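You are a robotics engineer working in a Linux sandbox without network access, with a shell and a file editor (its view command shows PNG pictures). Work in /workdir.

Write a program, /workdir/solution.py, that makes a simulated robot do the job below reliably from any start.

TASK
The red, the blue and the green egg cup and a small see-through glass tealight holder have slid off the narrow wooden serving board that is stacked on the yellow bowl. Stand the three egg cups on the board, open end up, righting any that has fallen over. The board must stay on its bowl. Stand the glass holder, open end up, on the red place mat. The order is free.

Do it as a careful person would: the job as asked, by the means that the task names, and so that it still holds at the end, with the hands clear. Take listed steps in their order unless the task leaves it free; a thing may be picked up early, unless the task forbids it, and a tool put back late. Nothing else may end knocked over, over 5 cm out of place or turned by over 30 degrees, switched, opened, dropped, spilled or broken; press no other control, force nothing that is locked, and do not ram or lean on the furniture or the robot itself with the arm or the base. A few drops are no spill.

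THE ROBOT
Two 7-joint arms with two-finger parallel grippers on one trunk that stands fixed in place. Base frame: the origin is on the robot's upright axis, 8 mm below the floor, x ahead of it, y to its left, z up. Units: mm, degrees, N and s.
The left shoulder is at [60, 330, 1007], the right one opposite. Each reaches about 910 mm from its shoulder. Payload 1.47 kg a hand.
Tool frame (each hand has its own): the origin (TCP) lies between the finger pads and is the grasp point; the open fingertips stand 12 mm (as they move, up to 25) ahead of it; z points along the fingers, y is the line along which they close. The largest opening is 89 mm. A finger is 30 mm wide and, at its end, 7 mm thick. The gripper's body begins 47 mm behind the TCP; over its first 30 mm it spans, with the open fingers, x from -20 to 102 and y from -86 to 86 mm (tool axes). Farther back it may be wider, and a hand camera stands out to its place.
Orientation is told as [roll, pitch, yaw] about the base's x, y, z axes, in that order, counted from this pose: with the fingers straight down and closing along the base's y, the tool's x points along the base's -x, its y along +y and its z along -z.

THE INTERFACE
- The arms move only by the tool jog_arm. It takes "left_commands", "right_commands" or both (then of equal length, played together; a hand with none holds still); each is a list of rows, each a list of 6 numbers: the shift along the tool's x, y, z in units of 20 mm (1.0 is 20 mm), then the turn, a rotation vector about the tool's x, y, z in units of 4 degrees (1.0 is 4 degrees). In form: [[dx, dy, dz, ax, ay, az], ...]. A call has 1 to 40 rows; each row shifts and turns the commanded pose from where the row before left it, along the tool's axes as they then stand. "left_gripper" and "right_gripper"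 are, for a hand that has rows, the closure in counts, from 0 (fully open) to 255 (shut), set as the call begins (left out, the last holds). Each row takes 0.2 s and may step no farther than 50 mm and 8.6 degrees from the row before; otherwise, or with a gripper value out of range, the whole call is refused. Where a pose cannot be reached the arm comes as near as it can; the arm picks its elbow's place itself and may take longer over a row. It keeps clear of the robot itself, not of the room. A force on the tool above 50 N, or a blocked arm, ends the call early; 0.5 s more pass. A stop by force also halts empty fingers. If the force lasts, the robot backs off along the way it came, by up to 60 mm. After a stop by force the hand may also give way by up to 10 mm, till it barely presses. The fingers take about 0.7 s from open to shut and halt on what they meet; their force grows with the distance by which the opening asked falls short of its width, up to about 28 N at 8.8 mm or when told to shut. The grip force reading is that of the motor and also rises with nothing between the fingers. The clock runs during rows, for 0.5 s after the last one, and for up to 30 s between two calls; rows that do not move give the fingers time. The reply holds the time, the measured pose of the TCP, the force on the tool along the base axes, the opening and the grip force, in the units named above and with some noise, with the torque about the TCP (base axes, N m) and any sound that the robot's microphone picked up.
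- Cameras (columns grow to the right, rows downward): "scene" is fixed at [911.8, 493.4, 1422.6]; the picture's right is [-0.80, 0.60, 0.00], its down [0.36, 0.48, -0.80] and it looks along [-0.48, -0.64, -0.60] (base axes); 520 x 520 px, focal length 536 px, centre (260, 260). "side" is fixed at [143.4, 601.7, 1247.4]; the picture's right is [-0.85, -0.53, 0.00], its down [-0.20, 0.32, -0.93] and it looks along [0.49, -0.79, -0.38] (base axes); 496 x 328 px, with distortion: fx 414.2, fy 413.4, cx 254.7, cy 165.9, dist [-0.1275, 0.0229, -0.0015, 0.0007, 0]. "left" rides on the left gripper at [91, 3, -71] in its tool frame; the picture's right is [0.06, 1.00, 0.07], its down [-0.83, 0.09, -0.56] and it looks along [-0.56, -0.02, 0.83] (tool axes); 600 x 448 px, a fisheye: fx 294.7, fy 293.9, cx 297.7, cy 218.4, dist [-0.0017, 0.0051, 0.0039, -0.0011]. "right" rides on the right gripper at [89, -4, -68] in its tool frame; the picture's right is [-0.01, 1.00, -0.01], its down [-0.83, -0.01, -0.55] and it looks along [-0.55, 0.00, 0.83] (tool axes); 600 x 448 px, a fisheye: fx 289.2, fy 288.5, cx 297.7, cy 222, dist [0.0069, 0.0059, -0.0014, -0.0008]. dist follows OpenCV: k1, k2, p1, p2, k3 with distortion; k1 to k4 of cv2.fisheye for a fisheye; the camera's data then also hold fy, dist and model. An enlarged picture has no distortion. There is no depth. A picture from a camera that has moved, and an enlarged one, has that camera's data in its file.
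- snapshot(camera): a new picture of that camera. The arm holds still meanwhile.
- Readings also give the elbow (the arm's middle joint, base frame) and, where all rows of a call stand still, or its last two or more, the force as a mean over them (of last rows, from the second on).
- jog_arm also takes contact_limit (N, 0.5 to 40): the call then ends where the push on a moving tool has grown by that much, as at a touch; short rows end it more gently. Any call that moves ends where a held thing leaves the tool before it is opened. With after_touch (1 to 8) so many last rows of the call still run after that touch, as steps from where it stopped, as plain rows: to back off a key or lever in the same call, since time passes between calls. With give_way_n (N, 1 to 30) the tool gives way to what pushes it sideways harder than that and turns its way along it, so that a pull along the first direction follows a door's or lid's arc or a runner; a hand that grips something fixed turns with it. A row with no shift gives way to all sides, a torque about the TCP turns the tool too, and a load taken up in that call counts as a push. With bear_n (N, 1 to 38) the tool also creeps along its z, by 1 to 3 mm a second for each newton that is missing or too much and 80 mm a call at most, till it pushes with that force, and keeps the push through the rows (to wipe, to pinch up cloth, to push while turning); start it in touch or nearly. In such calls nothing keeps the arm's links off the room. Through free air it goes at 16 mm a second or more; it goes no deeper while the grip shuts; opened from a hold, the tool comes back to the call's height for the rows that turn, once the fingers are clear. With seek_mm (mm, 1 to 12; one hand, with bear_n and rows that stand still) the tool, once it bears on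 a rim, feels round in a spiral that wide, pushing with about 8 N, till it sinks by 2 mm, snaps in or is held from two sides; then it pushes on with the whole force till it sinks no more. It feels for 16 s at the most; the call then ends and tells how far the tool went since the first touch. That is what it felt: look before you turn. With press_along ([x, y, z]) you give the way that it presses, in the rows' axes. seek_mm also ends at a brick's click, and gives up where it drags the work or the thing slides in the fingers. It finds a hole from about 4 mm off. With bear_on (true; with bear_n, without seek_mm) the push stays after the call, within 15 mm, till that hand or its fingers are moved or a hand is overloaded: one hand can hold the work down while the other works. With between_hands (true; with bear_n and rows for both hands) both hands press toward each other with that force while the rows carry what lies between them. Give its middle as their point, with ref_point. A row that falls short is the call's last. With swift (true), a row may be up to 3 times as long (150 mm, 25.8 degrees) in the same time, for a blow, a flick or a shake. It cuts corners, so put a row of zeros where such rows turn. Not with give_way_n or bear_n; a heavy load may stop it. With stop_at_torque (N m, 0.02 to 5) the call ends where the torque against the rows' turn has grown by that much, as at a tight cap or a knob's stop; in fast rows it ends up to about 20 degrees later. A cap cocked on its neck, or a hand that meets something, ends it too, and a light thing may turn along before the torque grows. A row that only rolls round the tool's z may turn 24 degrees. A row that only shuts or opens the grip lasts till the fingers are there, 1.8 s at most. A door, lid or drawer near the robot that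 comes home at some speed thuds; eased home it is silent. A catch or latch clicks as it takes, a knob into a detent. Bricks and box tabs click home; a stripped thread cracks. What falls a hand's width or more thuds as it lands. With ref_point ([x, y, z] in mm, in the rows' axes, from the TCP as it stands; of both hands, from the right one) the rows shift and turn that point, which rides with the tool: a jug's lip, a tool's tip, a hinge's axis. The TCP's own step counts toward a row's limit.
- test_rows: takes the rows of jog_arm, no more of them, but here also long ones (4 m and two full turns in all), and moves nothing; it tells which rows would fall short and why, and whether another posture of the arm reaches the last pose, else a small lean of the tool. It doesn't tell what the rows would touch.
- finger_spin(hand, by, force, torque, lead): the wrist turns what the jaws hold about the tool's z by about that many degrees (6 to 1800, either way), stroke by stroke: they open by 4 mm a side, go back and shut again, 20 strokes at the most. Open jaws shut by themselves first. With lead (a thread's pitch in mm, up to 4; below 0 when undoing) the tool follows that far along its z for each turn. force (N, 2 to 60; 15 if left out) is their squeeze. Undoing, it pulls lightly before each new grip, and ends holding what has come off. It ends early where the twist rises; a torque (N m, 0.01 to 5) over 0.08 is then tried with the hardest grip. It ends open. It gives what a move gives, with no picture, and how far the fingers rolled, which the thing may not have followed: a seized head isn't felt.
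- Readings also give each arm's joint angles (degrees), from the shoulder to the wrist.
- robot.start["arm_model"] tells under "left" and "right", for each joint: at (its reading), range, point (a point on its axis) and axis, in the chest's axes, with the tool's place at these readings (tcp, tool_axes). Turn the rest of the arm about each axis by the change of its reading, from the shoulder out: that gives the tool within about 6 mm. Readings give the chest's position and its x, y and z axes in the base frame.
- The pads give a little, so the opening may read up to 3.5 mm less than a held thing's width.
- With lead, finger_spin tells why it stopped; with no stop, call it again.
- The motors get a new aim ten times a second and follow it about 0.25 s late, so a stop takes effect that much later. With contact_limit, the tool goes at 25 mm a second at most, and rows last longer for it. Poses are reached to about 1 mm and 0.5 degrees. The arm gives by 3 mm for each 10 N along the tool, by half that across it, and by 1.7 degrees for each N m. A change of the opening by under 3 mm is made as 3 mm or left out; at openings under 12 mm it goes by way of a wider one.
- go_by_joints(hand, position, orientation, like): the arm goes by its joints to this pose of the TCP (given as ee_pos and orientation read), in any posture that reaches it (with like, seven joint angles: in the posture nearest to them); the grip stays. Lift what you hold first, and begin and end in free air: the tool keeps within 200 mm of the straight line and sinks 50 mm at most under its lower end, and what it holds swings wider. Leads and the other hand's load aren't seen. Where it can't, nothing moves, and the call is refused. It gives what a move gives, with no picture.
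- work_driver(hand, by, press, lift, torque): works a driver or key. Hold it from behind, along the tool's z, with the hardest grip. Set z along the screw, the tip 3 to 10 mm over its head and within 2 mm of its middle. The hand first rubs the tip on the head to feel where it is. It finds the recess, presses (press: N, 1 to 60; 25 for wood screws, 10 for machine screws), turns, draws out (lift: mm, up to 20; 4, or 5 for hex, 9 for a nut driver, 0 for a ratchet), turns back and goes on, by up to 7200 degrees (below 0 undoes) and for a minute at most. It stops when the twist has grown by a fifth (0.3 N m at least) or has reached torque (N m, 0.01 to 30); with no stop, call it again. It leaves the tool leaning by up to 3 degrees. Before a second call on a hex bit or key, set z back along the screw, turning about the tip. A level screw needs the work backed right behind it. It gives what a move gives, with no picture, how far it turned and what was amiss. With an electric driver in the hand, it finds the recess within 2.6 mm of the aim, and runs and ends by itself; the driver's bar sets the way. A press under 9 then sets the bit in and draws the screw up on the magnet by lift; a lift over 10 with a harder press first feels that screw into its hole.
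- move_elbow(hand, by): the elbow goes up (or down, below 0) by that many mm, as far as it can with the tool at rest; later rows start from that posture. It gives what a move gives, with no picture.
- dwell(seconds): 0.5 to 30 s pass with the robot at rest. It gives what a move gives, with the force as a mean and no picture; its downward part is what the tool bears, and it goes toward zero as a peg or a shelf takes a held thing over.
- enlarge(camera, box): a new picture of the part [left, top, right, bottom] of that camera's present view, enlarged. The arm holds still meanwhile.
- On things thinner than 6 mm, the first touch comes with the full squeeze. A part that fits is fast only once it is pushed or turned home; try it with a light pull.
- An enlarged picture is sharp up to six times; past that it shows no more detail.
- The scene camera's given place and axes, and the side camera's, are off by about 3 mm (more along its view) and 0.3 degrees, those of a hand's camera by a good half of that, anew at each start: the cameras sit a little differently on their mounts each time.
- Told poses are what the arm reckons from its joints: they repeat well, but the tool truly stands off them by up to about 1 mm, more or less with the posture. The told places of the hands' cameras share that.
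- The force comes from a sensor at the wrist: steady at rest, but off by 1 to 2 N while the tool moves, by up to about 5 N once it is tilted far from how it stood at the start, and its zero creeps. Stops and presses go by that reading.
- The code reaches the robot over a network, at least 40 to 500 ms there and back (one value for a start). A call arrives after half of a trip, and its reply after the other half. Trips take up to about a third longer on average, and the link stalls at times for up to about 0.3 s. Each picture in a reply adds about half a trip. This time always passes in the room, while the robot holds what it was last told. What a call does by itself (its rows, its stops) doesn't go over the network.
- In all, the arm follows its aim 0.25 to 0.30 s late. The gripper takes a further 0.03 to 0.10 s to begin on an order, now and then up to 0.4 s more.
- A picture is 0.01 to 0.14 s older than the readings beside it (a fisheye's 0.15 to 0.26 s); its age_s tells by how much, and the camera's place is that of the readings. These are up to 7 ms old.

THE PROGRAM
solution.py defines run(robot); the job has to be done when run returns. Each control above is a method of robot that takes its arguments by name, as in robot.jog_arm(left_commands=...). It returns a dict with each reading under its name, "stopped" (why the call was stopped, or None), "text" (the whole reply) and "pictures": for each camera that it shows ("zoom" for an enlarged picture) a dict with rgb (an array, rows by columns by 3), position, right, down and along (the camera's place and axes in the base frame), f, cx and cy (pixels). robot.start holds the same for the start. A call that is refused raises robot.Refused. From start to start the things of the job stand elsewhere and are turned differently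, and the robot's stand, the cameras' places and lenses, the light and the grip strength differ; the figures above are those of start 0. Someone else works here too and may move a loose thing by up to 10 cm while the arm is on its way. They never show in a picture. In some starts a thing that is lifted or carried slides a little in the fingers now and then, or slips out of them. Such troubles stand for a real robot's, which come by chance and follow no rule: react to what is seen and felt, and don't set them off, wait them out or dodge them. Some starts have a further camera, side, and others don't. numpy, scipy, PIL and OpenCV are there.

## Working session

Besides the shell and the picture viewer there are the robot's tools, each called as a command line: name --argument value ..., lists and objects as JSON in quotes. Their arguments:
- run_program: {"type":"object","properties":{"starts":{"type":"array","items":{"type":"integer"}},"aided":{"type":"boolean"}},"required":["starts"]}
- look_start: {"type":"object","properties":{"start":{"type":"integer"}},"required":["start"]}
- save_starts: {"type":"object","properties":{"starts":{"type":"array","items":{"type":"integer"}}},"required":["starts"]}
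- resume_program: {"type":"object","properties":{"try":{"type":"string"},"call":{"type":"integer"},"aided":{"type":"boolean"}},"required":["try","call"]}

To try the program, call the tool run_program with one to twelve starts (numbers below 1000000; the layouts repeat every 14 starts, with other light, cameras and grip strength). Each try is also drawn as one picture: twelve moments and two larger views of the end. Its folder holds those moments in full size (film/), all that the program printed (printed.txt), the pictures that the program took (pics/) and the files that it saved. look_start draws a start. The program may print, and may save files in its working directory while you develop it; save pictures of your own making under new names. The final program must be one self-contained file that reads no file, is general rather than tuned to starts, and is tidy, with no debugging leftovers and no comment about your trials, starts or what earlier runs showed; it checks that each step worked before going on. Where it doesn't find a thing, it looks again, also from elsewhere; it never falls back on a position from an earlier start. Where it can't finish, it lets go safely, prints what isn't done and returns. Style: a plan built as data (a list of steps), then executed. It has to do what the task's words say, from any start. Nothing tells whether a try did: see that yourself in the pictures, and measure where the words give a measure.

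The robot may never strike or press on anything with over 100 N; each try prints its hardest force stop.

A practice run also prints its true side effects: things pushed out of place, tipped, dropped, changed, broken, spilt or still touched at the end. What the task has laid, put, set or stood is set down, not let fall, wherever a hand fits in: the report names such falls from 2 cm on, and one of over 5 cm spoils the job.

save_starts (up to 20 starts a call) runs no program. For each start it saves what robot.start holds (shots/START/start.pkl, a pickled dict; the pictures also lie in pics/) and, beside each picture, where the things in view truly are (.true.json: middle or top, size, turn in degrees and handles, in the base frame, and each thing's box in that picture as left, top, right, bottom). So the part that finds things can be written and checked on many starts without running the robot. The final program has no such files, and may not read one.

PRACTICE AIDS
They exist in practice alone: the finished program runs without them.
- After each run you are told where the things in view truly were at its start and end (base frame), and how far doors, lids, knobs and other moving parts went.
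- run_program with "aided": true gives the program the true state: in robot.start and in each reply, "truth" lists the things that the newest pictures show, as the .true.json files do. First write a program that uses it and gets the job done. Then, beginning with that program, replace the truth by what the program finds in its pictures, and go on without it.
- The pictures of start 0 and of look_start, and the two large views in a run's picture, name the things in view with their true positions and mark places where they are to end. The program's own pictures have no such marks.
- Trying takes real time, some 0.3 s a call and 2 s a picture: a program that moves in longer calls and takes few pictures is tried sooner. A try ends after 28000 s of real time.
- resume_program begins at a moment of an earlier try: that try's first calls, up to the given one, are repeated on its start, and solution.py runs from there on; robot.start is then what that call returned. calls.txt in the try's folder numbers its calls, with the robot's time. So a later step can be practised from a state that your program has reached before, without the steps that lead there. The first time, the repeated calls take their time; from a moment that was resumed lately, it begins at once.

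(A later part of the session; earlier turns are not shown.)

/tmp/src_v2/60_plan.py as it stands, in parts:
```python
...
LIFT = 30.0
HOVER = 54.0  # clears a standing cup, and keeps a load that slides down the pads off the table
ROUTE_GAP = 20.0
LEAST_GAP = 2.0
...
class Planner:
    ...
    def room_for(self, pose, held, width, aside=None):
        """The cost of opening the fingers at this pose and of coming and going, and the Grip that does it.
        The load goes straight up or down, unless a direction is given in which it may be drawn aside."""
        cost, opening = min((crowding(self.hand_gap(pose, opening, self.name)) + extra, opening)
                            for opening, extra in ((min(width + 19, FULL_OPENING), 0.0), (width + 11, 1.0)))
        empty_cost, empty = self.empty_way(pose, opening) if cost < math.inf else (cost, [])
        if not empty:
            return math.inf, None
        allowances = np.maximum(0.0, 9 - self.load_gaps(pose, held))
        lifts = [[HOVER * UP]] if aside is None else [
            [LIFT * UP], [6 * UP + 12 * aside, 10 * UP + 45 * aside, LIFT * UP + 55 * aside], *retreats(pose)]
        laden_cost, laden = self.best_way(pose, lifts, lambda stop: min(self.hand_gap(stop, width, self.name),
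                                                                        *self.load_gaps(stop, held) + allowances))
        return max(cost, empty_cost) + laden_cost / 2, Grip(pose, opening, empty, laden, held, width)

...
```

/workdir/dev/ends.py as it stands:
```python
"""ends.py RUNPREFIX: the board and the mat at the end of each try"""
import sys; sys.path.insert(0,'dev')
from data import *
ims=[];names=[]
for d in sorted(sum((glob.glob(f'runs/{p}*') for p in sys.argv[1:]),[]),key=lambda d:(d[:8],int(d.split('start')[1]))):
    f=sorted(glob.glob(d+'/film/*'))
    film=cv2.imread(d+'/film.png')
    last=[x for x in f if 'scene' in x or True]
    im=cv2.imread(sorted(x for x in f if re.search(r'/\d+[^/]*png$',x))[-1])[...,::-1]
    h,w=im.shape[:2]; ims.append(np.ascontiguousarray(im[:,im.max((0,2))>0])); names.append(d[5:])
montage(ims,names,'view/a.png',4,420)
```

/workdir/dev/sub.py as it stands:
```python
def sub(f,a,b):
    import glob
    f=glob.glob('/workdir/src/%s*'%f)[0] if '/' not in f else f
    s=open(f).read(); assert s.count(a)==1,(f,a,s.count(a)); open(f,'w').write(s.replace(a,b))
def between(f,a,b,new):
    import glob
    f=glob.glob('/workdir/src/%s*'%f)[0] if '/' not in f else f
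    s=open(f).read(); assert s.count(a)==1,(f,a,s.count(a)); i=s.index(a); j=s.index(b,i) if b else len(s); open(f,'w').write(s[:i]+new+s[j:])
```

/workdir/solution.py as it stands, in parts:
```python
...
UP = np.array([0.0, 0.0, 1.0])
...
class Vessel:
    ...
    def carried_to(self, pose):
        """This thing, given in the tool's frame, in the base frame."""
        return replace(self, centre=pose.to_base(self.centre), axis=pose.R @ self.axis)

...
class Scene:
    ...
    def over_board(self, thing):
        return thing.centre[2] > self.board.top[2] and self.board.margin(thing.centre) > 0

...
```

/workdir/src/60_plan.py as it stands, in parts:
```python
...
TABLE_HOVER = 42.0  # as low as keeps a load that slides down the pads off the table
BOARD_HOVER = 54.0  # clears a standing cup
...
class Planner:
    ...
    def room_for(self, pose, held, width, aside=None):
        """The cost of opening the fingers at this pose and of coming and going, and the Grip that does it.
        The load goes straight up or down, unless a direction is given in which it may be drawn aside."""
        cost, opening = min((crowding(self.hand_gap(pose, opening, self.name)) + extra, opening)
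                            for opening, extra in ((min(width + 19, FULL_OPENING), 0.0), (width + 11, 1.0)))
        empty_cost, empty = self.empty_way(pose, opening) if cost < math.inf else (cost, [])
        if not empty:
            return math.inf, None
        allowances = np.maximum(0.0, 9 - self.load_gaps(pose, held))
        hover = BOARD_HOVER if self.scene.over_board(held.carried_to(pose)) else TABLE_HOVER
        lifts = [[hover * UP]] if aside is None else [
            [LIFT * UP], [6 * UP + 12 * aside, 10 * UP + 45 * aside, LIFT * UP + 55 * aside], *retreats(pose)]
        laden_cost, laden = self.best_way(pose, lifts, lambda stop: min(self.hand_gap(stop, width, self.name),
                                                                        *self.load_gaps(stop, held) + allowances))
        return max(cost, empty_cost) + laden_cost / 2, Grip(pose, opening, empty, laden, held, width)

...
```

View /workdir/view/a.png

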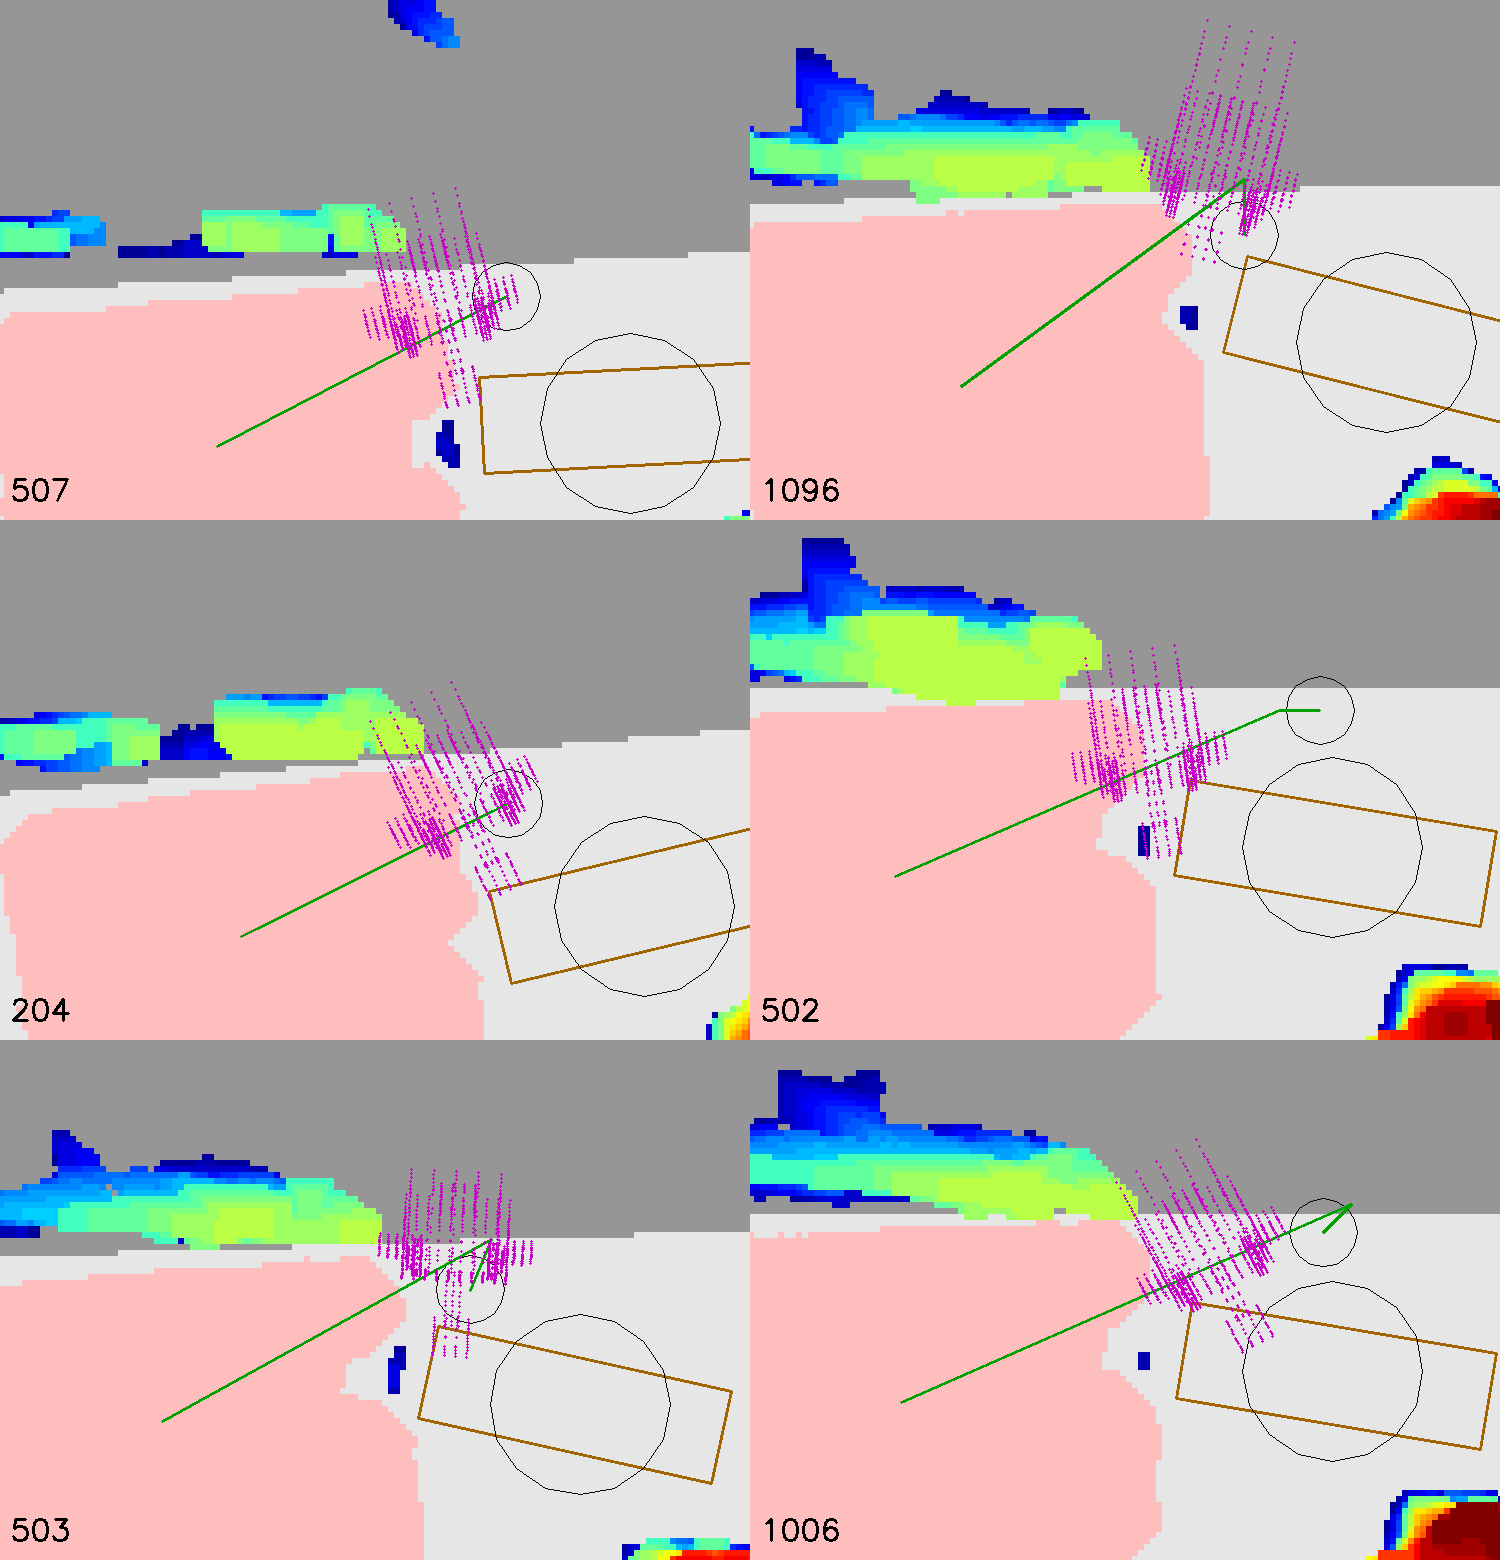

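```bash
cd /workdir && cp /tmp/src_v2/60_plan.py src/60_plan.py && PYTHONPATH=dev python3 - <<'E'
from sub import *
sub('60','HOVER = 54.0  # clears a standing cup, and keeps a load that slides down the pads off the table\n',
 'TABLE_HOVER = 47.0  # low, yet a load that slides down the pads does not drag on the mat\nBOARD_HOVER = 54.0  # clears a standing cup\n')
sub('60','''        lifts = [[HOVER * UP]] if aside is None else [
''','''        hover = BOARD_HOVER if self.scene.over_board(held.carried_to(pose)) else TABLE_HOVER
        lifts = [[hover * UP]] if aside is None else [
''')
E
dev/build.sh; diff /tmp/solution_v2.py solution.py; awk 'length>120' solution.py
```

```text
1159c1159,1160
< HOVER = 54.0  # clears a standing cup, and keeps a load that slides down the pads off the table
---
> TABLE_HOVER = 47.0  # low, yet a load that slides down the pads does not drag on the mat
> BOARD_HOVER = 54.0  # clears a standing cup
1347c1348,1349
<         lifts = [[HOVER * UP]] if aside is None else [
---
>         hover = BOARD_HOVER if self.scene.over_board(held.carried_to(pose)) else TABLE_HOVER
>         lifts = [[hover * UP]] if aside is None else [
1664d1665
<             self.dropped.add(self.grip.held.name)
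1776a1778,1779
>             if not self.holds_load():
>                 self.dropped.add(self.grip.held.name)
```

run_program --starts '[700,712,713,714,715,716,717,718,719,720,721,722]'

```text
start 700: the program ran to its end; ended at 504 s after 186 calls; force stops 0; side effects: none; picture: runs/033_start700/film.png
truly, at the start (base frame, mm): egg cup middle [666.0, 156.0, 778.0], turned 135.0 degrees; serving board middle [643.0, -43.0, 841.0], turned 101.0 degrees; egg cup middle [552.0, 132.0, 778.0], turned 146.0 degrees; egg cup middle [724.0, 39.0, 777.0], turned 51.0 degrees; tealight holder middle [536.0, -168.0, 787.0], turned -99.0 degrees; place mat middle [658.0, -461.0, 759.0], its own corners [[495.0, -235.0, 759.0], [488.0, -682.0, 759.0], [821.0, -687.0, 759.0], [828.0, -240.0, 759.0]], 100% lying open
truly, at the end (base frame, mm): egg cup middle [644.0, -46.0, 865.0], turned 147.0 degrees; serving board middle [643.0, -43.0, 841.0], turned 101.0 degrees; egg cup middle [653.0, -99.0, 865.0], turned 131.0 degrees; egg cup middle [632.0, 9.0, 865.0], turned 64.0 degrees; tealight holder middle [641.0, -473.0, 788.0], turned -138.0 degrees; place mat middle [658.0, -461.0, 759.0], its own corners [[495.0, -235.0, 759.0], [488.0, -682.0, 759.0], [821.0, -687.0, 759.0], [828.0, -240.0, 759.0]], 100% lying open
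truly, parts that move: coffee mill crank turns from 0 (shut) to 360 (open) degrees: -0 at the start, -0 to -0 on the way, -0 at the end; coffee mill drawer slides from 0 (shut) to 85 (open) mm: 0 at the start, 0 to 0 on the way, 0 at the end; lighter button slides from 0 (shut) to 5 (open) mm: -0 at the start, -0 to -0 on the way, -0 at the end
Setback: the left arm stopped in row 10 (left hand): the held thing left the tool.

start 712: the program ran to its end; ended at 394 s after 150 calls; force stops 0; side effects: none; picture: runs/033_start712/film.png
truly, at the start (base frame, mm): egg cup middle [603.0, 423.0, 778.0], turned 136.0 degrees; serving board middle [601.0, -28.0, 841.0], turned -100.0 degrees; egg cup middle [484.0, 247.0, 778.0], turned 31.0 degrees; egg cup middle [618.0, 69.0, 778.0], turned 77.0 degrees; tealight holder middle [457.0, -41.0, 786.0], turned 168.0 degrees; place mat middle [623.0, -436.0, 758.0], its own corners [[447.0, -220.0, 758.0], [467.0, -667.0, 758.0], [800.0, -651.0, 758.0], [780.0, -205.0, 758.0]], 100% lying open; enamel bowl middle [596.0, -31.0, 797.0], turned -99.0 degrees
truly, at the end (base frame, mm): egg cup middle [601.0, -29.0, 865.0], turned 28.0 degrees; serving board middle [601.0, -28.0, 841.0], turned -100.0 degrees; egg cup middle [589.0, -82.0, 865.0], turned -7.0 degrees; egg cup middle [613.0, 13.0, 865.0], turned 135.0 degrees; tealight holder middle [625.0, -462.0, 787.0], turned 126.0 degrees; place mat middle [623.0, -436.0, 758.0], its own corners [[447.0, -220.0, 758.0], [467.0, -667.0, 758.0], [800.0, -651.0, 758.0], [780.0, -205.0, 758.0]], 100% lying open; lighter button middle [758.0, 371.0, 782.0], slid to -0.0 (shut 0.0, open 5.0)
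truly, parts that move: coffee mill crank turns from 0 (shut) to 360 (open) degrees: -0 at the start, -0 to -0 on the way, -0 at the end; coffee mill drawer slides from 0 (shut) to 85 (open) mm: 0 at the start, 0 to 0 on the way, 0 at the end; lighter button slides from 0 (shut) to 5 (open) mm: -0 at the start, -0 to -0 on the way, -0 at the end; kitchen scale tare button slides from 0 (shut) to 2 (open) mm: -0 at the start, -0 to -0 on the way, -0 at the end

start 713: the program ran to its end; ended at 397 s after 159 calls; force stops 0; side effects: none; picture: runs/033_start713/film.png
truly, at the start (base frame, mm): egg cup middle [659.0, 408.0, 777.0], turned -100.0 degrees; serving board middle [631.0, -40.0, 840.0], turned 77.0 degrees; egg cup middle [675.0, 182.0, 777.0], turned -96.0 degrees; egg cup middle [635.0, 158.0, 777.0], turned -88.0 degrees; tealight holder middle [516.0, -143.0, 785.0], turned -78.0 degrees; place mat middle [667.0, -424.0, 757.0], its own corners [[483.0, -215.0, 757.0], [520.0, -661.0, 757.0], [852.0, -633.0, 757.0], [815.0, -188.0, 757.0]], 100% lying open; enamel bowl middle [631.0, -36.0, 796.0], turned -97.0 degrees
truly, at the end (base frame, mm): egg cup middle [620.0, -90.0, 863.0], turned -155.0 degrees; serving board middle [631.0, -40.0, 840.0], turned 77.0 degrees; egg cup middle [632.0, -37.0, 863.0], turned 137.0 degrees; egg cup middle [644.0, 16.0, 863.0], turned -85.0 degrees; tealight holder middle [649.0, -449.0, 786.0], turned -116.0 degrees; place mat middle [667.0, -424.0, 757.0], its own corners [[483.0, -215.0, 757.0], [520.0, -661.0, 757.0], [852.0, -633.0, 757.0], [815.0, -188.0, 757.0]], 100% lying open; lighter button middle [741.0, 460.0, 781.0], slid to -0.0 (shut 0.0, open 5.0); gas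 lighter middle [739.0, 422.0, 767.0], turned -93.0 degrees
truly, parts that move: coffee mill crank turns from 0 (shut) to 360 (open) degrees: -0 at the start, -0 to -0 on the way, -0 at the end; coffee mill drawer slides from 0 (shut) to 85 (open) mm: 0 at the start, 0 to 0 on the way, 0 at the end; lighter button slides from 0 (shut) to 5 (open) mm: -0 at the start, -0 to -0 on the way, -0 at the end; kitchen scale tare button slides from 0 (shut) to 2 (open) mm: -0 at the start, -0 to -0 on the way, -0 at the end
Setback: the green one is not in the fingers.

start 714: the program ran to its end; ended at 621 s after 241 calls; force stops 0; side effects: none; picture: runs/033_start714/film.png
truly, at the start (base frame, mm): egg cup middle [666.0, 156.0, 778.0], turned 135.0 degrees; serving board middle [643.0, -43.0, 841.0], turned 101.0 degrees; egg cup middle [552.0, 132.0, 778.0], turned 146.0 degrees; egg cup middle [724.0, 39.0, 777.0], turned 51.0 degrees; tealight holder middle [536.0, -168.0, 787.0], turned -99.0 degrees; place mat middle [658.0, -461.0, 759.0], its own corners [[495.0, -235.0, 759.0], [488.0, -682.0, 759.0], [821.0, -687.0, 759.0], [828.0, -240.0, 759.0]], 100% lying open; enamel bowl middle [645.0, -44.0, 798.0], turned -82.0 degrees
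truly, at the end (base frame, mm): egg cup middle [646.0, -43.0, 864.0], turned 150.0 degrees; serving board middle [643.0, -43.0, 841.0], turned 101.0 degrees; egg cup middle [655.0, -97.0, 864.0], turned 124.0 degrees; egg cup middle [639.0, 12.0, 864.0], turned 139.0 degrees; tealight holder middle [641.0, -468.0, 788.0], turned -129.0 degrees; place mat middle [658.0, -461.0, 759.0], its own corners [[495.0, -235.0, 759.0], [488.0, -682.0, 759.0], [821.0, -687.0, 759.0], [828.0, -240.0, 759.0]], 100% lying open; lighter button middle [809.0, 420.0, 783.0], slid to -0.0 (shut 0.0, open 5.0)
truly, parts that move: coffee mill crank turns from 0 (shut) to 360 (open) degrees: -0 at the start, -0 to -0 on the way, -0 at the end; coffee mill drawer slides from 0 (shut) to 85 (open) mm: 0 at the start, 0 to 0 on the way, 0 at the end; lighter button slides from 0 (shut) to 5 (open) mm: -0 at the start, -0 to -0 on the way, -0 at the end
Setback: the left arm fell short.
Setback: the left arm fell short.
Setback: the left arm stopped in row 8 (left hand): the held thing left the tool.

start 715: the program ran to its end; ended at 317 s after 129 calls; force stops 0; side effects: none; picture: runs/033_start715/film.png
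truly, at the start (base frame, mm): egg cup middle [493.0, 187.0, 773.0], turned -122.0 degrees; serving board middle [618.0, 72.0, 836.0], turned -73.0 degrees; egg cup middle [501.0, 616.0, 773.0], turned 20.0 degrees; egg cup middle [667.0, 271.0, 772.0], turned 29.0 degrees; tealight holder middle [523.0, -92.0, 782.0], turned -84.0 degrees; place mat middle [695.0, -348.0, 753.0], its own corners [[494.0, -154.0, 754.0], [566.0, -595.0, 754.0], [895.0, -542.0, 754.0], [823.0, -101.0, 754.0]], 100% lying open; enamel bowl middle [622.0, 72.0, 793.0], turned -83.0 degrees; lighter button middle [671.0, 474.0, 778.0], slid to -0.0 (shut 0.0, open 5.0); coffee mill crank middle [840.0, 144.0, 937.0], turned to -0.0 degrees (shut 0.0, open 360.0)
truly, at the end (base frame, mm): egg cup middle [623.0, 65.0, 860.0], turned 170.0 degrees; serving board middle [618.0, 72.0, 836.0], turned -73.0 degrees; egg cup middle [637.0, 15.0, 860.0], turned -40.0 degrees; egg cup middle [606.0, 120.0, 860.0], turned -110.0 degrees; tealight holder middle [670.0, -320.0, 783.0], turned -112.0 degrees; place mat middle [695.0, -348.0, 753.0], its own corners [[494.0, -154.0, 754.0], [566.0, -595.0, 754.0], [895.0, -542.0, 754.0], [823.0, -101.0, 754.0]], 100% lying open; lighter button middle [671.0, 474.0, 778.0], slid to -0.0 (shut 0.0, open 5.0); gas lighter middle [690.0, 442.0, 764.0], turned -58.0 degrees
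truly, parts that move: lighter button slides from 0 (shut) to 5 (open) mm: -0 at the start, -0 to -0 on the way, -0 at the end; coffee mill crank turns from 0 (shut) to 360 (open) degrees: -0 at the start, -0 to -0 on the way, -0 at the end; coffee mill drawer slides from 0 (shut) to 85 (open) mm: 0 at the start, 0 to 0 on the way, 0 at the end; kitchen scale tare button slides from 0 (shut) to 2 (open) mm: -0 at the start, -0 to -0 on the way, -0 at the end

start 716: the program ran to its end; ended at 307 s after 129 calls; force stops 0; side effects: none; picture: runs/033_start716/film.png
truly, at the start (base frame, mm): egg cup middle [486.0, 148.0, 762.0], turned 68.0 degrees; serving board middle [635.0, 13.0, 824.0], turned -87.0 degrees; egg cup middle [449.0, 538.0, 762.0], turned 127.0 degrees; egg cup middle [667.0, 233.0, 761.0], turned 104.0 degrees; tealight holder middle [518.0, -132.0, 769.0], turned -87.0 degrees; place mat middle [679.0, -394.0, 741.0], its own corners [[486.0, -192.0, 741.0], [541.0, -636.0, 741.0], [872.0, -595.0, 741.0], [816.0, -151.0, 741.0]], 100% lying open; enamel bowl middle [630.0, 17.0, 781.0], turned -87.0 degrees; lighter button middle [684.0, 420.0, 766.0], slid to -0.0 (shut 0.0, open 5.0)
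truly, at the end (base frame, mm): egg cup middle [635.0, -40.0, 849.0], turned 57.0 degrees; serving board middle [635.0, 13.0, 824.0], turned -87.0 degrees; egg cup middle [632.0, 15.0, 849.0], turned 39.0 degrees; egg cup middle [631.0, 68.0, 849.0], turned -169.0 degrees; tealight holder middle [662.0, -401.0, 770.0], turned -114.0 degrees; place mat middle [679.0, -394.0, 741.0], its own corners [[486.0, -192.0, 741.0], [541.0, -636.0, 741.0], [872.0, -595.0, 741.0], [816.0, -151.0, 741.0]], 100% lying open; lighter button middle [684.0, 420.0, 766.0], slid to -0.0 (shut 0.0, open 5.0); gas lighter middle [705.0, 389.0, 751.0], turned -55.0 degrees
truly, parts that move: lighter button slides from 0 (shut) to 5 (open) mm: -0 at the start, -0 to -0 on the way, -0 at the end; coffee mill crank turns from 0 (shut) to 360 (open) degrees: -0 at the start, -0 to -0 on the way, -0 at the end; coffee mill drawer slides from 0 (shut) to 85 (open) mm: 0 at the start, 0 to 0 on the way, 0 at the end; kitchen scale tare button slides from 0 (shut) to 2 (open) mm: -0 at the start, -0 to -0 on the way, -0 at the end

start 717: the program ran to its end; ended at 366 s after 129 calls; force stops 0; side effects: none; picture: runs/033_start717/film.png
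truly, at the start (base frame, mm): egg cup middle [733.0, 221.0, 773.0], turned 47.0 degrees; serving board middle [685.0, 17.0, 836.0], turned -87.0 degrees; egg cup middle [655.0, 221.0, 773.0], turned -169.0 degrees; egg cup middle [694.0, 205.0, 773.0], turned -87.0 degrees; tealight holder middle [564.0, -108.0, 781.0], turned 93.0 degrees; place mat middle [733.0, -384.0, 753.0], its own corners [[546.0, -177.0, 753.0], [589.0, -622.0, 753.0], [920.0, -590.0, 753.0], [878.0, -145.0, 753.0]], 100% lying open
truly, at the end (base frame, mm): egg cup middle [683.0, 74.0, 860.0], turned 25.0 degrees; serving board middle [685.0, 17.0, 836.0], turned -87.0 degrees; egg cup middle [690.0, -37.0, 860.0], turned 158.0 degrees; egg cup middle [687.0, 18.0, 860.0], turned -64.0 degrees; tealight holder middle [712.0, -389.0, 782.0], turned 61.0 degrees; place mat middle [733.0, -384.0, 753.0], its own corners [[546.0, -177.0, 753.0], [589.0, -622.0, 753.0], [920.0, -590.0, 753.0], [878.0, -145.0, 753.0]], 100% lying open
truly, parts that move: coffee mill crank turns from 0 (shut) to 360 (open) degrees: -0 at the start, -0 to -0 on the way, -0 at the end; coffee mill drawer slides from 0 (shut) to 85 (open) mm: 0 at the start, 0 to 0 on the way, 0 at the end; lighter button slides from 0 (shut) to 5 (open) mm: -0 at the start, -0 to -0 on the way, -0 at the end; kitchen scale tare button slides from 0 (shut) to 2 (open) mm: -0 at the start, -0 to -0 on the way, -0 at the end

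start 718: the program ran to its end; ended at 313 s after 129 calls; force stops 0; side effects: none; picture: runs/033_start718/film.png
truly, at the start (base frame, mm): egg cup middle [473.0, 64.0, 778.0], turned 79.0 degrees; serving board middle [611.0, 24.0, 840.0], turned -104.0 degrees; egg cup middle [698.0, 198.0, 778.0], turned -65.0 degrees; egg cup middle [674.0, 324.0, 776.0], turned -48.0 degrees; tealight holder middle [503.0, -118.0, 785.0], turned -77.0 degrees; place mat middle [652.0, -388.0, 757.0], its own corners [[469.0, -177.0, 757.0], [502.0, -623.0, 757.0], [834.0, -598.0, 757.0], [802.0, -153.0, 757.0]], 100% lying open; enamel bowl middle [610.0, 26.0, 797.0], turned -88.0 degrees
truly, at the end (base frame, mm): egg cup middle [602.0, -28.0, 864.0], turned 86.0 degrees; serving board middle [611.0, 24.0, 840.0], turned -104.0 degrees; egg cup middle [612.0, 25.0, 864.0], turned -82.0 degrees; egg cup middle [627.0, 76.0, 864.0], turned 24.0 degrees; tealight holder middle [655.0, -402.0, 786.0], turned -150.0 degrees; place mat middle [652.0, -388.0, 757.0], its own corners [[469.0, -177.0, 757.0], [502.0, -623.0, 757.0], [834.0, -598.0, 757.0], [802.0, -153.0, 757.0]], 100% lying open; lighter button middle [716.0, 502.0, 781.0], slid to -0.0 (shut 0.0, open 5.0); gas lighter middle [721.0, 465.0, 767.0], turned -83.0 degrees
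truly, parts that move: coffee mill crank turns from 0 (shut) to 360 (open) degrees: -0 at the start, -0 to -0 on the way, -0 at the end; coffee mill drawer slides from 0 (shut) to 85 (open) mm: 0 at the start, 0 to 0 on the way, 0 at the end; lighter button slides from 0 (shut) to 5 (open) mm: -0 at the start, -0 to -0 on the way, -0 at the end; kitchen scale tare button slides from 0 (shut) to 2 (open) mm: -0 at the start, -0 to -0 on the way, -0 at the end

start 719: the program ran to its end; ended at 297 s after 129 calls; force stops 0; side effects: none; picture: runs/033_start719/film.png
truly, at the start (base frame, mm): egg cup middle [528.0, 133.0, 775.0], turned -55.0 degrees; serving board middle [602.0, -106.0, 838.0], turned 96.0 degrees; egg cup middle [595.0, 226.0, 775.0], turned -40.0 degrees; egg cup middle [658.0, 273.0, 775.0], turned -174.0 degrees; tealight holder middle [472.0, -225.0, 783.0], turned -107.0 degrees; place mat middle [575.0, -521.0, 755.0], its own corners [[423.0, -287.0, 755.0], [394.0, -733.0, 755.0], [727.0, -754.0, 755.0], [755.0, -308.0, 755.0]], 100% lying open; enamel bowl middle [601.0, -101.0, 794.0], turned -84.0 degrees
truly, at the end (base frame, mm): egg cup middle [607.0, -152.0, 861.0], turned -61.0 degrees; serving board middle [602.0, -106.0, 838.0], turned 96.0 degrees; egg cup middle [595.0, -44.0, 861.0], turned -92.0 degrees; egg cup middle [602.0, -99.0, 861.0], turned 89.0 degrees; tealight holder middle [576.0, -528.0, 784.0], turned -151.0 degrees; place mat middle [575.0, -521.0, 755.0], its own corners [[423.0, -287.0, 755.0], [394.0, -733.0, 755.0], [727.0, -754.0, 755.0], [755.0, -308.0, 755.0]], 100% lying open; lighter button middle [763.0, 363.0, 779.0], slid to -0.0 (shut 0.0, open 5.0)
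truly, parts that move: coffee mill crank turns from 0 (shut) to 360 (open) degrees: -0 at the start, -0 to -0 on the way, -0 at the end; coffee mill drawer slides from 0 (shut) to 85 (open) mm: 0 at the start, 0 to 0 on the way, 0 at the end; lighter button slides from 0 (shut) to 5 (open) mm: -0 at the start, -0 to -0 on the way, -0 at the end; kitchen scale tare button slides from 0 (shut) to 2 (open) mm: -0 at the start, -0 to -0 on the way, -0 at the end

start 720: the program ran to its end; ended at 436 s after 163 calls; force stops 0; side effects: none; picture: runs/033_start720/film.png
truly, at the start (base frame, mm): egg cup middle [528.0, 309.0, 762.0], turned -102.0 degrees; serving board middle [668.0, 63.0, 825.0], turned 68.0 degrees; egg cup middle [687.0, 428.0, 762.0], turned -67.0 degrees; egg cup middle [656.0, 408.0, 769.0], turned -121.0 degrees; tealight holder middle [573.0, -78.0, 770.0], turned -86.0 degrees; place mat middle [733.0, -347.0, 742.0], its own corners [[541.0, -145.0, 742.0], [595.0, -589.0, 742.0], [925.0, -549.0, 742.0], [872.0, -105.0, 742.0]], 100% lying open; enamel bowl middle [672.0, 65.0, 781.0], turned -86.0 degrees
truly, at the end (base frame, mm): egg cup middle [646.0, 16.0, 848.0], turned -126.0 degrees; serving board middle [668.0, 63.0, 825.0], turned 68.0 degrees; egg cup middle [691.0, 117.0, 848.0], turned -68.0 degrees; egg cup middle [671.0, 66.0, 848.0], turned -150.0 degrees; tealight holder middle [715.0, -344.0, 771.0], turned -151.0 degrees; place mat middle [733.0, -347.0, 742.0], its own corners [[541.0, -145.0, 742.0], [595.0, -589.0, 742.0], [925.0, -549.0, 742.0], [872.0, -105.0, 742.0]], 100% lying open; lighter button middle [726.0, 481.0, 766.0], slid to -0.0 (shut 0.0, open 5.0); gas lighter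 middle [744.0, 448.0, 752.0], turned -61.0 degrees
truly, parts that move: coffee mill crank turns from 0 (shut) to 360 (open) degrees: -0 at the start, -0 to -0 on the way, -0 at the end; coffee mill drawer slides from 0 (shut) to 85 (open) mm: 0 at the start, 0 to 0 on the way, 0 at the end; lighter button slides from 0 (shut) to 5 (open) mm: -0 at the start, -0 to -0 on the way, -0 at the end; kitchen scale tare button slides from 0 (shut) to 2 (open) mm: -0 at the start, -0 to -0 on the way, -0 at the end
Setback: the red one is not in the fingers.

start 721: the program ran to its end; ended at 509 s after 189 calls; force stops 0; side effects: none; picture: runs/033_start721/film.png
truly, at the start (base frame, mm): egg cup middle [697.0, 137.0, 776.0], turned 49.0 degrees; serving board middle [582.0, -70.0, 838.0], turned -64.0 degrees; egg cup middle [664.0, 283.0, 776.0], turned -2.0 degrees; egg cup middle [630.0, 94.0, 776.0], turned -96.0 degrees; tealight holder middle [467.0, -182.0, 783.0], turned -87.0 degrees; place mat middle [574.0, -486.0, 755.0], its own corners [[423.0, -252.0, 755.0], [393.0, -698.0, 755.0], [726.0, -721.0, 755.0], [755.0, -275.0, 755.0]], 100% lying open; enamel bowl middle [580.0, -65.0, 794.0], turned -96.0 degrees
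truly, at the end (base frame, mm): egg cup middle [552.0, -8.0, 863.0], turned 34.0 degrees; serving board middle [582.0, -70.0, 838.0], turned -64.0 degrees; egg cup middle [601.0, -110.0, 863.0], turned -37.0 degrees; egg cup middle [578.0, -58.0, 863.0], turned -161.0 degrees; tealight holder middle [568.0, -511.0, 784.0], turned -121.0 degrees; place mat middle [574.0, -486.0, 755.0], its own corners [[423.0, -252.0, 755.0], [393.0, -698.0, 755.0], [726.0, -721.0, 755.0], [755.0, -275.0, 755.0]], 100% lying open
truly, parts that move: coffee mill crank turns from 0 (shut) to 360 (open) degrees: -0 at the start, -0 to -0 on the way, -0 at the end; coffee mill drawer slides from 0 (shut) to 85 (open) mm: 0 at the start, 0 to 0 on the way, 0 at the end; lighter button slides from 0 (shut) to 5 (open) mm: -0 at the start, -0 to -0 on the way, -0 at the end; kitchen scale tare button slides from 0 (shut) to 2 (open) mm: -0 at the start, -0 to -0 on the way, -0 at the end
Setback: the right arm stopped in row 9 (right hand): the held thing left the tool.
Setback: the green one is not where it was expected.

start 722: the program ran to its end; ended at 386 s after 155 calls; force stops 0; side effects: none; picture: runs/033_start722/film.png
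truly, at the start (base frame, mm): egg cup middle [636.0, 313.0, 769.0], turned -169.0 degrees; serving board middle [651.0, 34.0, 832.0], turned 104.0 degrees; egg cup middle [598.0, 560.0, 769.0], turned 31.0 degrees; egg cup middle [648.0, 216.0, 769.0], turned -85.0 degrees; tealight holder middle [552.0, -102.0, 777.0], turned -73.0 degrees; place mat middle [708.0, -364.0, 749.0], its own corners [[514.0, -164.0, 749.0], [572.0, -608.0, 749.0], [902.0, -564.0, 749.0], [844.0, -121.0, 749.0]], 100% lying open; lighter button middle [725.0, 451.0, 773.0], slid to -0.0 (shut 0.0, open 5.0); enamel bowl middle [653.0, 33.0, 789.0], turned -75.0 degrees; gas lighter middle [734.0, 415.0, 759.0], turned -76.0 degrees
truly, at the end (base frame, mm): egg cup middle [664.0, -21.0, 855.0], turned 160.0 degrees; serving board middle [651.0, 34.0, 832.0], turned 104.0 degrees; egg cup middle [638.0, 86.0, 855.0], turned -83.0 degrees; egg cup middle [650.0, 35.0, 855.0], turned -82.0 degrees; tealight holder middle [685.0, -360.0, 778.0], turned -95.0 degrees; place mat middle [708.0, -364.0, 749.0], its own corners [[514.0, -164.0, 749.0], [572.0, -608.0, 749.0], [902.0, -564.0, 749.0], [844.0, -121.0, 749.0]], 100% lying open; lighter button middle [725.0, 451.0, 773.0], slid to -0.0 (shut 0.0, open 5.0); gas lighter middle [734.0, 415.0, 759.0], turned -76.0 degrees
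truly, parts that move: lighter button slides from 0 (shut) to 5 (open) mm: -0 at the start, -0 to -0 on the way, -0 at the end; coffee mill crank turns from 0 (shut) to 360 (open) degrees: -0 at the start, -0 to -0 on the way, -0 at the end; coffee mill drawer slides from 0 (shut) to 85 (open) mm: 0 at the start, 0 to 0 on the way, 0 at the end; kitchen scale tare button slides from 0 (shut) to 2 (open) mm: -0 at the start, -0 to -0 on the way, -0 at the end
Setback: the blue one is not where it was expected.
```

```bash
cd /workdir && cp solution.py /tmp/solution_v3.py && rm -rf /tmp/src_v3 && cp -r src /tmp/src_v3; python3 dev/ends.py 033; cp view/a.png view/ends.png; cat dev/pics.py; for s in 700 714; do echo; echo $s; sed -n '95,$p' runs/033_start$s/calls.txt | awk '{printf "%s:%s%s ", $1, int($2), substr($4,1,1)}'; echo; ls runs/033_start$s/pics/*.png | sed 's/.*\///;s/.png//' | cat -n | awk 'NR>26{printf "%s=%s ", $1-1, $2}'; done
```

```text
"""views from a clean run's pics/ folder; pics.py RUN a-b,c-d [cols size]"""
import sys,json,os; sys.path.insert(0,'/workdir/dev')
from data import *
def pictures(run):
    out=[]
    for f in sorted(glob.glob(f'/workdir/runs/{run}/pics/*.png')):
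        n,cam=os.path.basename(f)[:-4].split('_'); p=json.load(open(f[:-4]+'.json')); p['rgb']=cv2.imread(f)[:,:,::-1].copy()
        out.append((int(n),cam,p))
    return out
if __name__=='__main__':
    rngs=[tuple(map(int,x.split('-'))) for x in sys.argv[2].split(',')]
    P=[x for x in pictures(sys.argv[1]) if any(g[0]<=x[0]<=g[-1] for g in rngs)]
    montage([p['rgb'] for _,_,p in P],['%d %s'%x[:2] for x in P],'view/a.png',int(sys.argv[3]) if len(sys.argv)>3 else 4,int(sys.argv[4]) if len(sys.argv)>4 else 330)
def views_of(run,calls,opening=88.8):
    st=pickle.load(open('/workdir/shots/%s/start.pkl'%run.split('start')[1],'rb')); robot=types.SimpleNamespace(start=st)
    arms={h:Arm(robot,h) for h in HANDS}
    return [(p,tuple(arms[cam if cam!='zoom' else 'left'].camera),opening) for n,cam,p in pictures(run) if calls[0]<=n<=calls[1]]

700
95:258e 96:263t 97:264t 98:265t 99:266t 100:267t 101:274j 102:274e 103:280j 104:282j 105:284j 106:286j 107:289j 108:293j 109:296j 110:297s 111:299j 112:300s 113:303j 114:303s 115:306j 116:306s 117:310j 118:310s 119:313j 120:313s 121:316j 122:316s 123:319j 124:319s 125:344t 126:349j 127:349e 128:350t 129:356j 130:357e 131:364t 132:368j 133:368e 134:374j 135:376j 136:378j 137:379e 138:383t 139:389j 140:389e 141:396j 142:402j 143:404j 144:406j 145:407e 146:410t 147:413j 148:413e 149:414t 150:417j 151:418e 152:425t 153:428j 154:429e 155:435j 156:438j 157:440j 158:440e 159:443t 160:448j 161:448e 162:451s 163:452e 164:458j 165:462j 166:464j 167:467j 168:467e 169:473j 170:478g 171:481j 172:481s 173:484j 174:484s 175:487j 176:487s 177:490j 178:491s 179:494j 180:494s 181:497j 182:497s 183:500j 184:500s 185:503j 186:504s 
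26=105_zoom 27=106_left 28=107_zoom 29=113_zoom 30=117_zoom 31=120_zoom 32=128_zoom 33=137_right 34=140_right 35=142_right 36=144_right 37=146_left 38=149_left 39=151_left 40=153_left 41=157_zoom 42=160_zoom 43=164_zoom 44=168_zoom 45=172_zoom 46=178_zoom 47=181_zoom 48=184_zoom 49=188_zoom 50=192_zoom 51=195_zoom 52=196_left 53=198_zoom 54=203_zoom 55=208_right 56=210_right 57=212_right 58=214_right 59=216_left 60=218_left 61=220_left 62=223_left 
714
95:244e 96:252t 97:253t 98:257j 99:261j 100:264j 101:265s 102:267j 103:267s 104:270j 105:270s 106:273j 107:273s 108:276j 109:276s 110:279j 111:279s 112:282j 113:282s 114:285j 115:285s 116:302t 117:305j 118:305e 119:306t 120:309j 121:309e 122:318t 123:322j 124:326j 125:329j 126:329s 127:332j 128:332s 129:335j 130:335s 131:338j 132:338s 133:341j 134:341s 135:343j 136:344s 137:346j 138:347s 139:349j 140:349s 141:375t 142:378j 143:379e 144:379t 145:383j 146:383e 147:390t 148:391t 149:391t 150:397j 151:397e 152:404j 153:406j 154:408j 155:408e 156:411t 157:413j 158:415j 159:418j 160:422j 161:426g 162:429j 163:429s 164:431j 165:432s 166:434j 167:435s 168:437j 169:437s 170:441j 171:441s 172:443j 173:444s 174:446j 175:446s 176:449j 177:449s 178:468t 179:472j 180:472e 181:473t 182:477j 183:478e 184:483t 185:490j 186:490e 187:496j 188:498j 189:502j 190:503e 191:504t 192:510j 193:511e 194:517j 195:524j 196:525j 197:528j 198:528e 199:531t 200:533j 201:533e 202:534t 203:538j 204:538e 205:544t 206:547j 207:547e 208:553j 209:555j 210:558j 211:558e 212:560t 213:566j 214:566e 215:569t 216:571j 217:572e 218:574s 219:574e 220:581j 221:587j 222:589j 223:592j 224:592e 225:596j 226:599j 227:600s 228:602j 229:602s 230:605j 231:605s 232:608j 233:608s 234:611j 235:611s 236:614j 237:614s 238:617j 239:617s 240:620j 241:620s 
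26=105_zoom 27=106_left 28=107_zoom 29=114_zoom 30=117_zoom 31=121_zoom 32=128_right 33=130_right 34=132_right 35=135_right 36=137_left 37=139_left 38=141_left 39=143_left 40=147_zoom 41=150_zoom 42=156_right 43=158_right 44=160_right 45=162_right 46=165_left 47=167_left 48=169_left 49=171_left 50=175_zoom 51=178_zoom 52=184_zoom 53=188_zoom 54=197_right 55=199_right 56=201_right 57=203_right 58=205_left 59=207_left 60=210_left 61=212_left 62=216_zoom 63=219_zoom 64=222_zoom 65=227_zoom 66=230_zoom 67=236_zoom 68=239_zoom 69=242_zoom 70=245_zoom 71=250_zoom 72=253_zoom 73=256_zoom 74=257_left 75=258_zoom 76=264_zoom 77=267_right 78=269_right 79=271_right 80=273_right 81=275_left 82=277_left 83=279_left 84=282_left 
```

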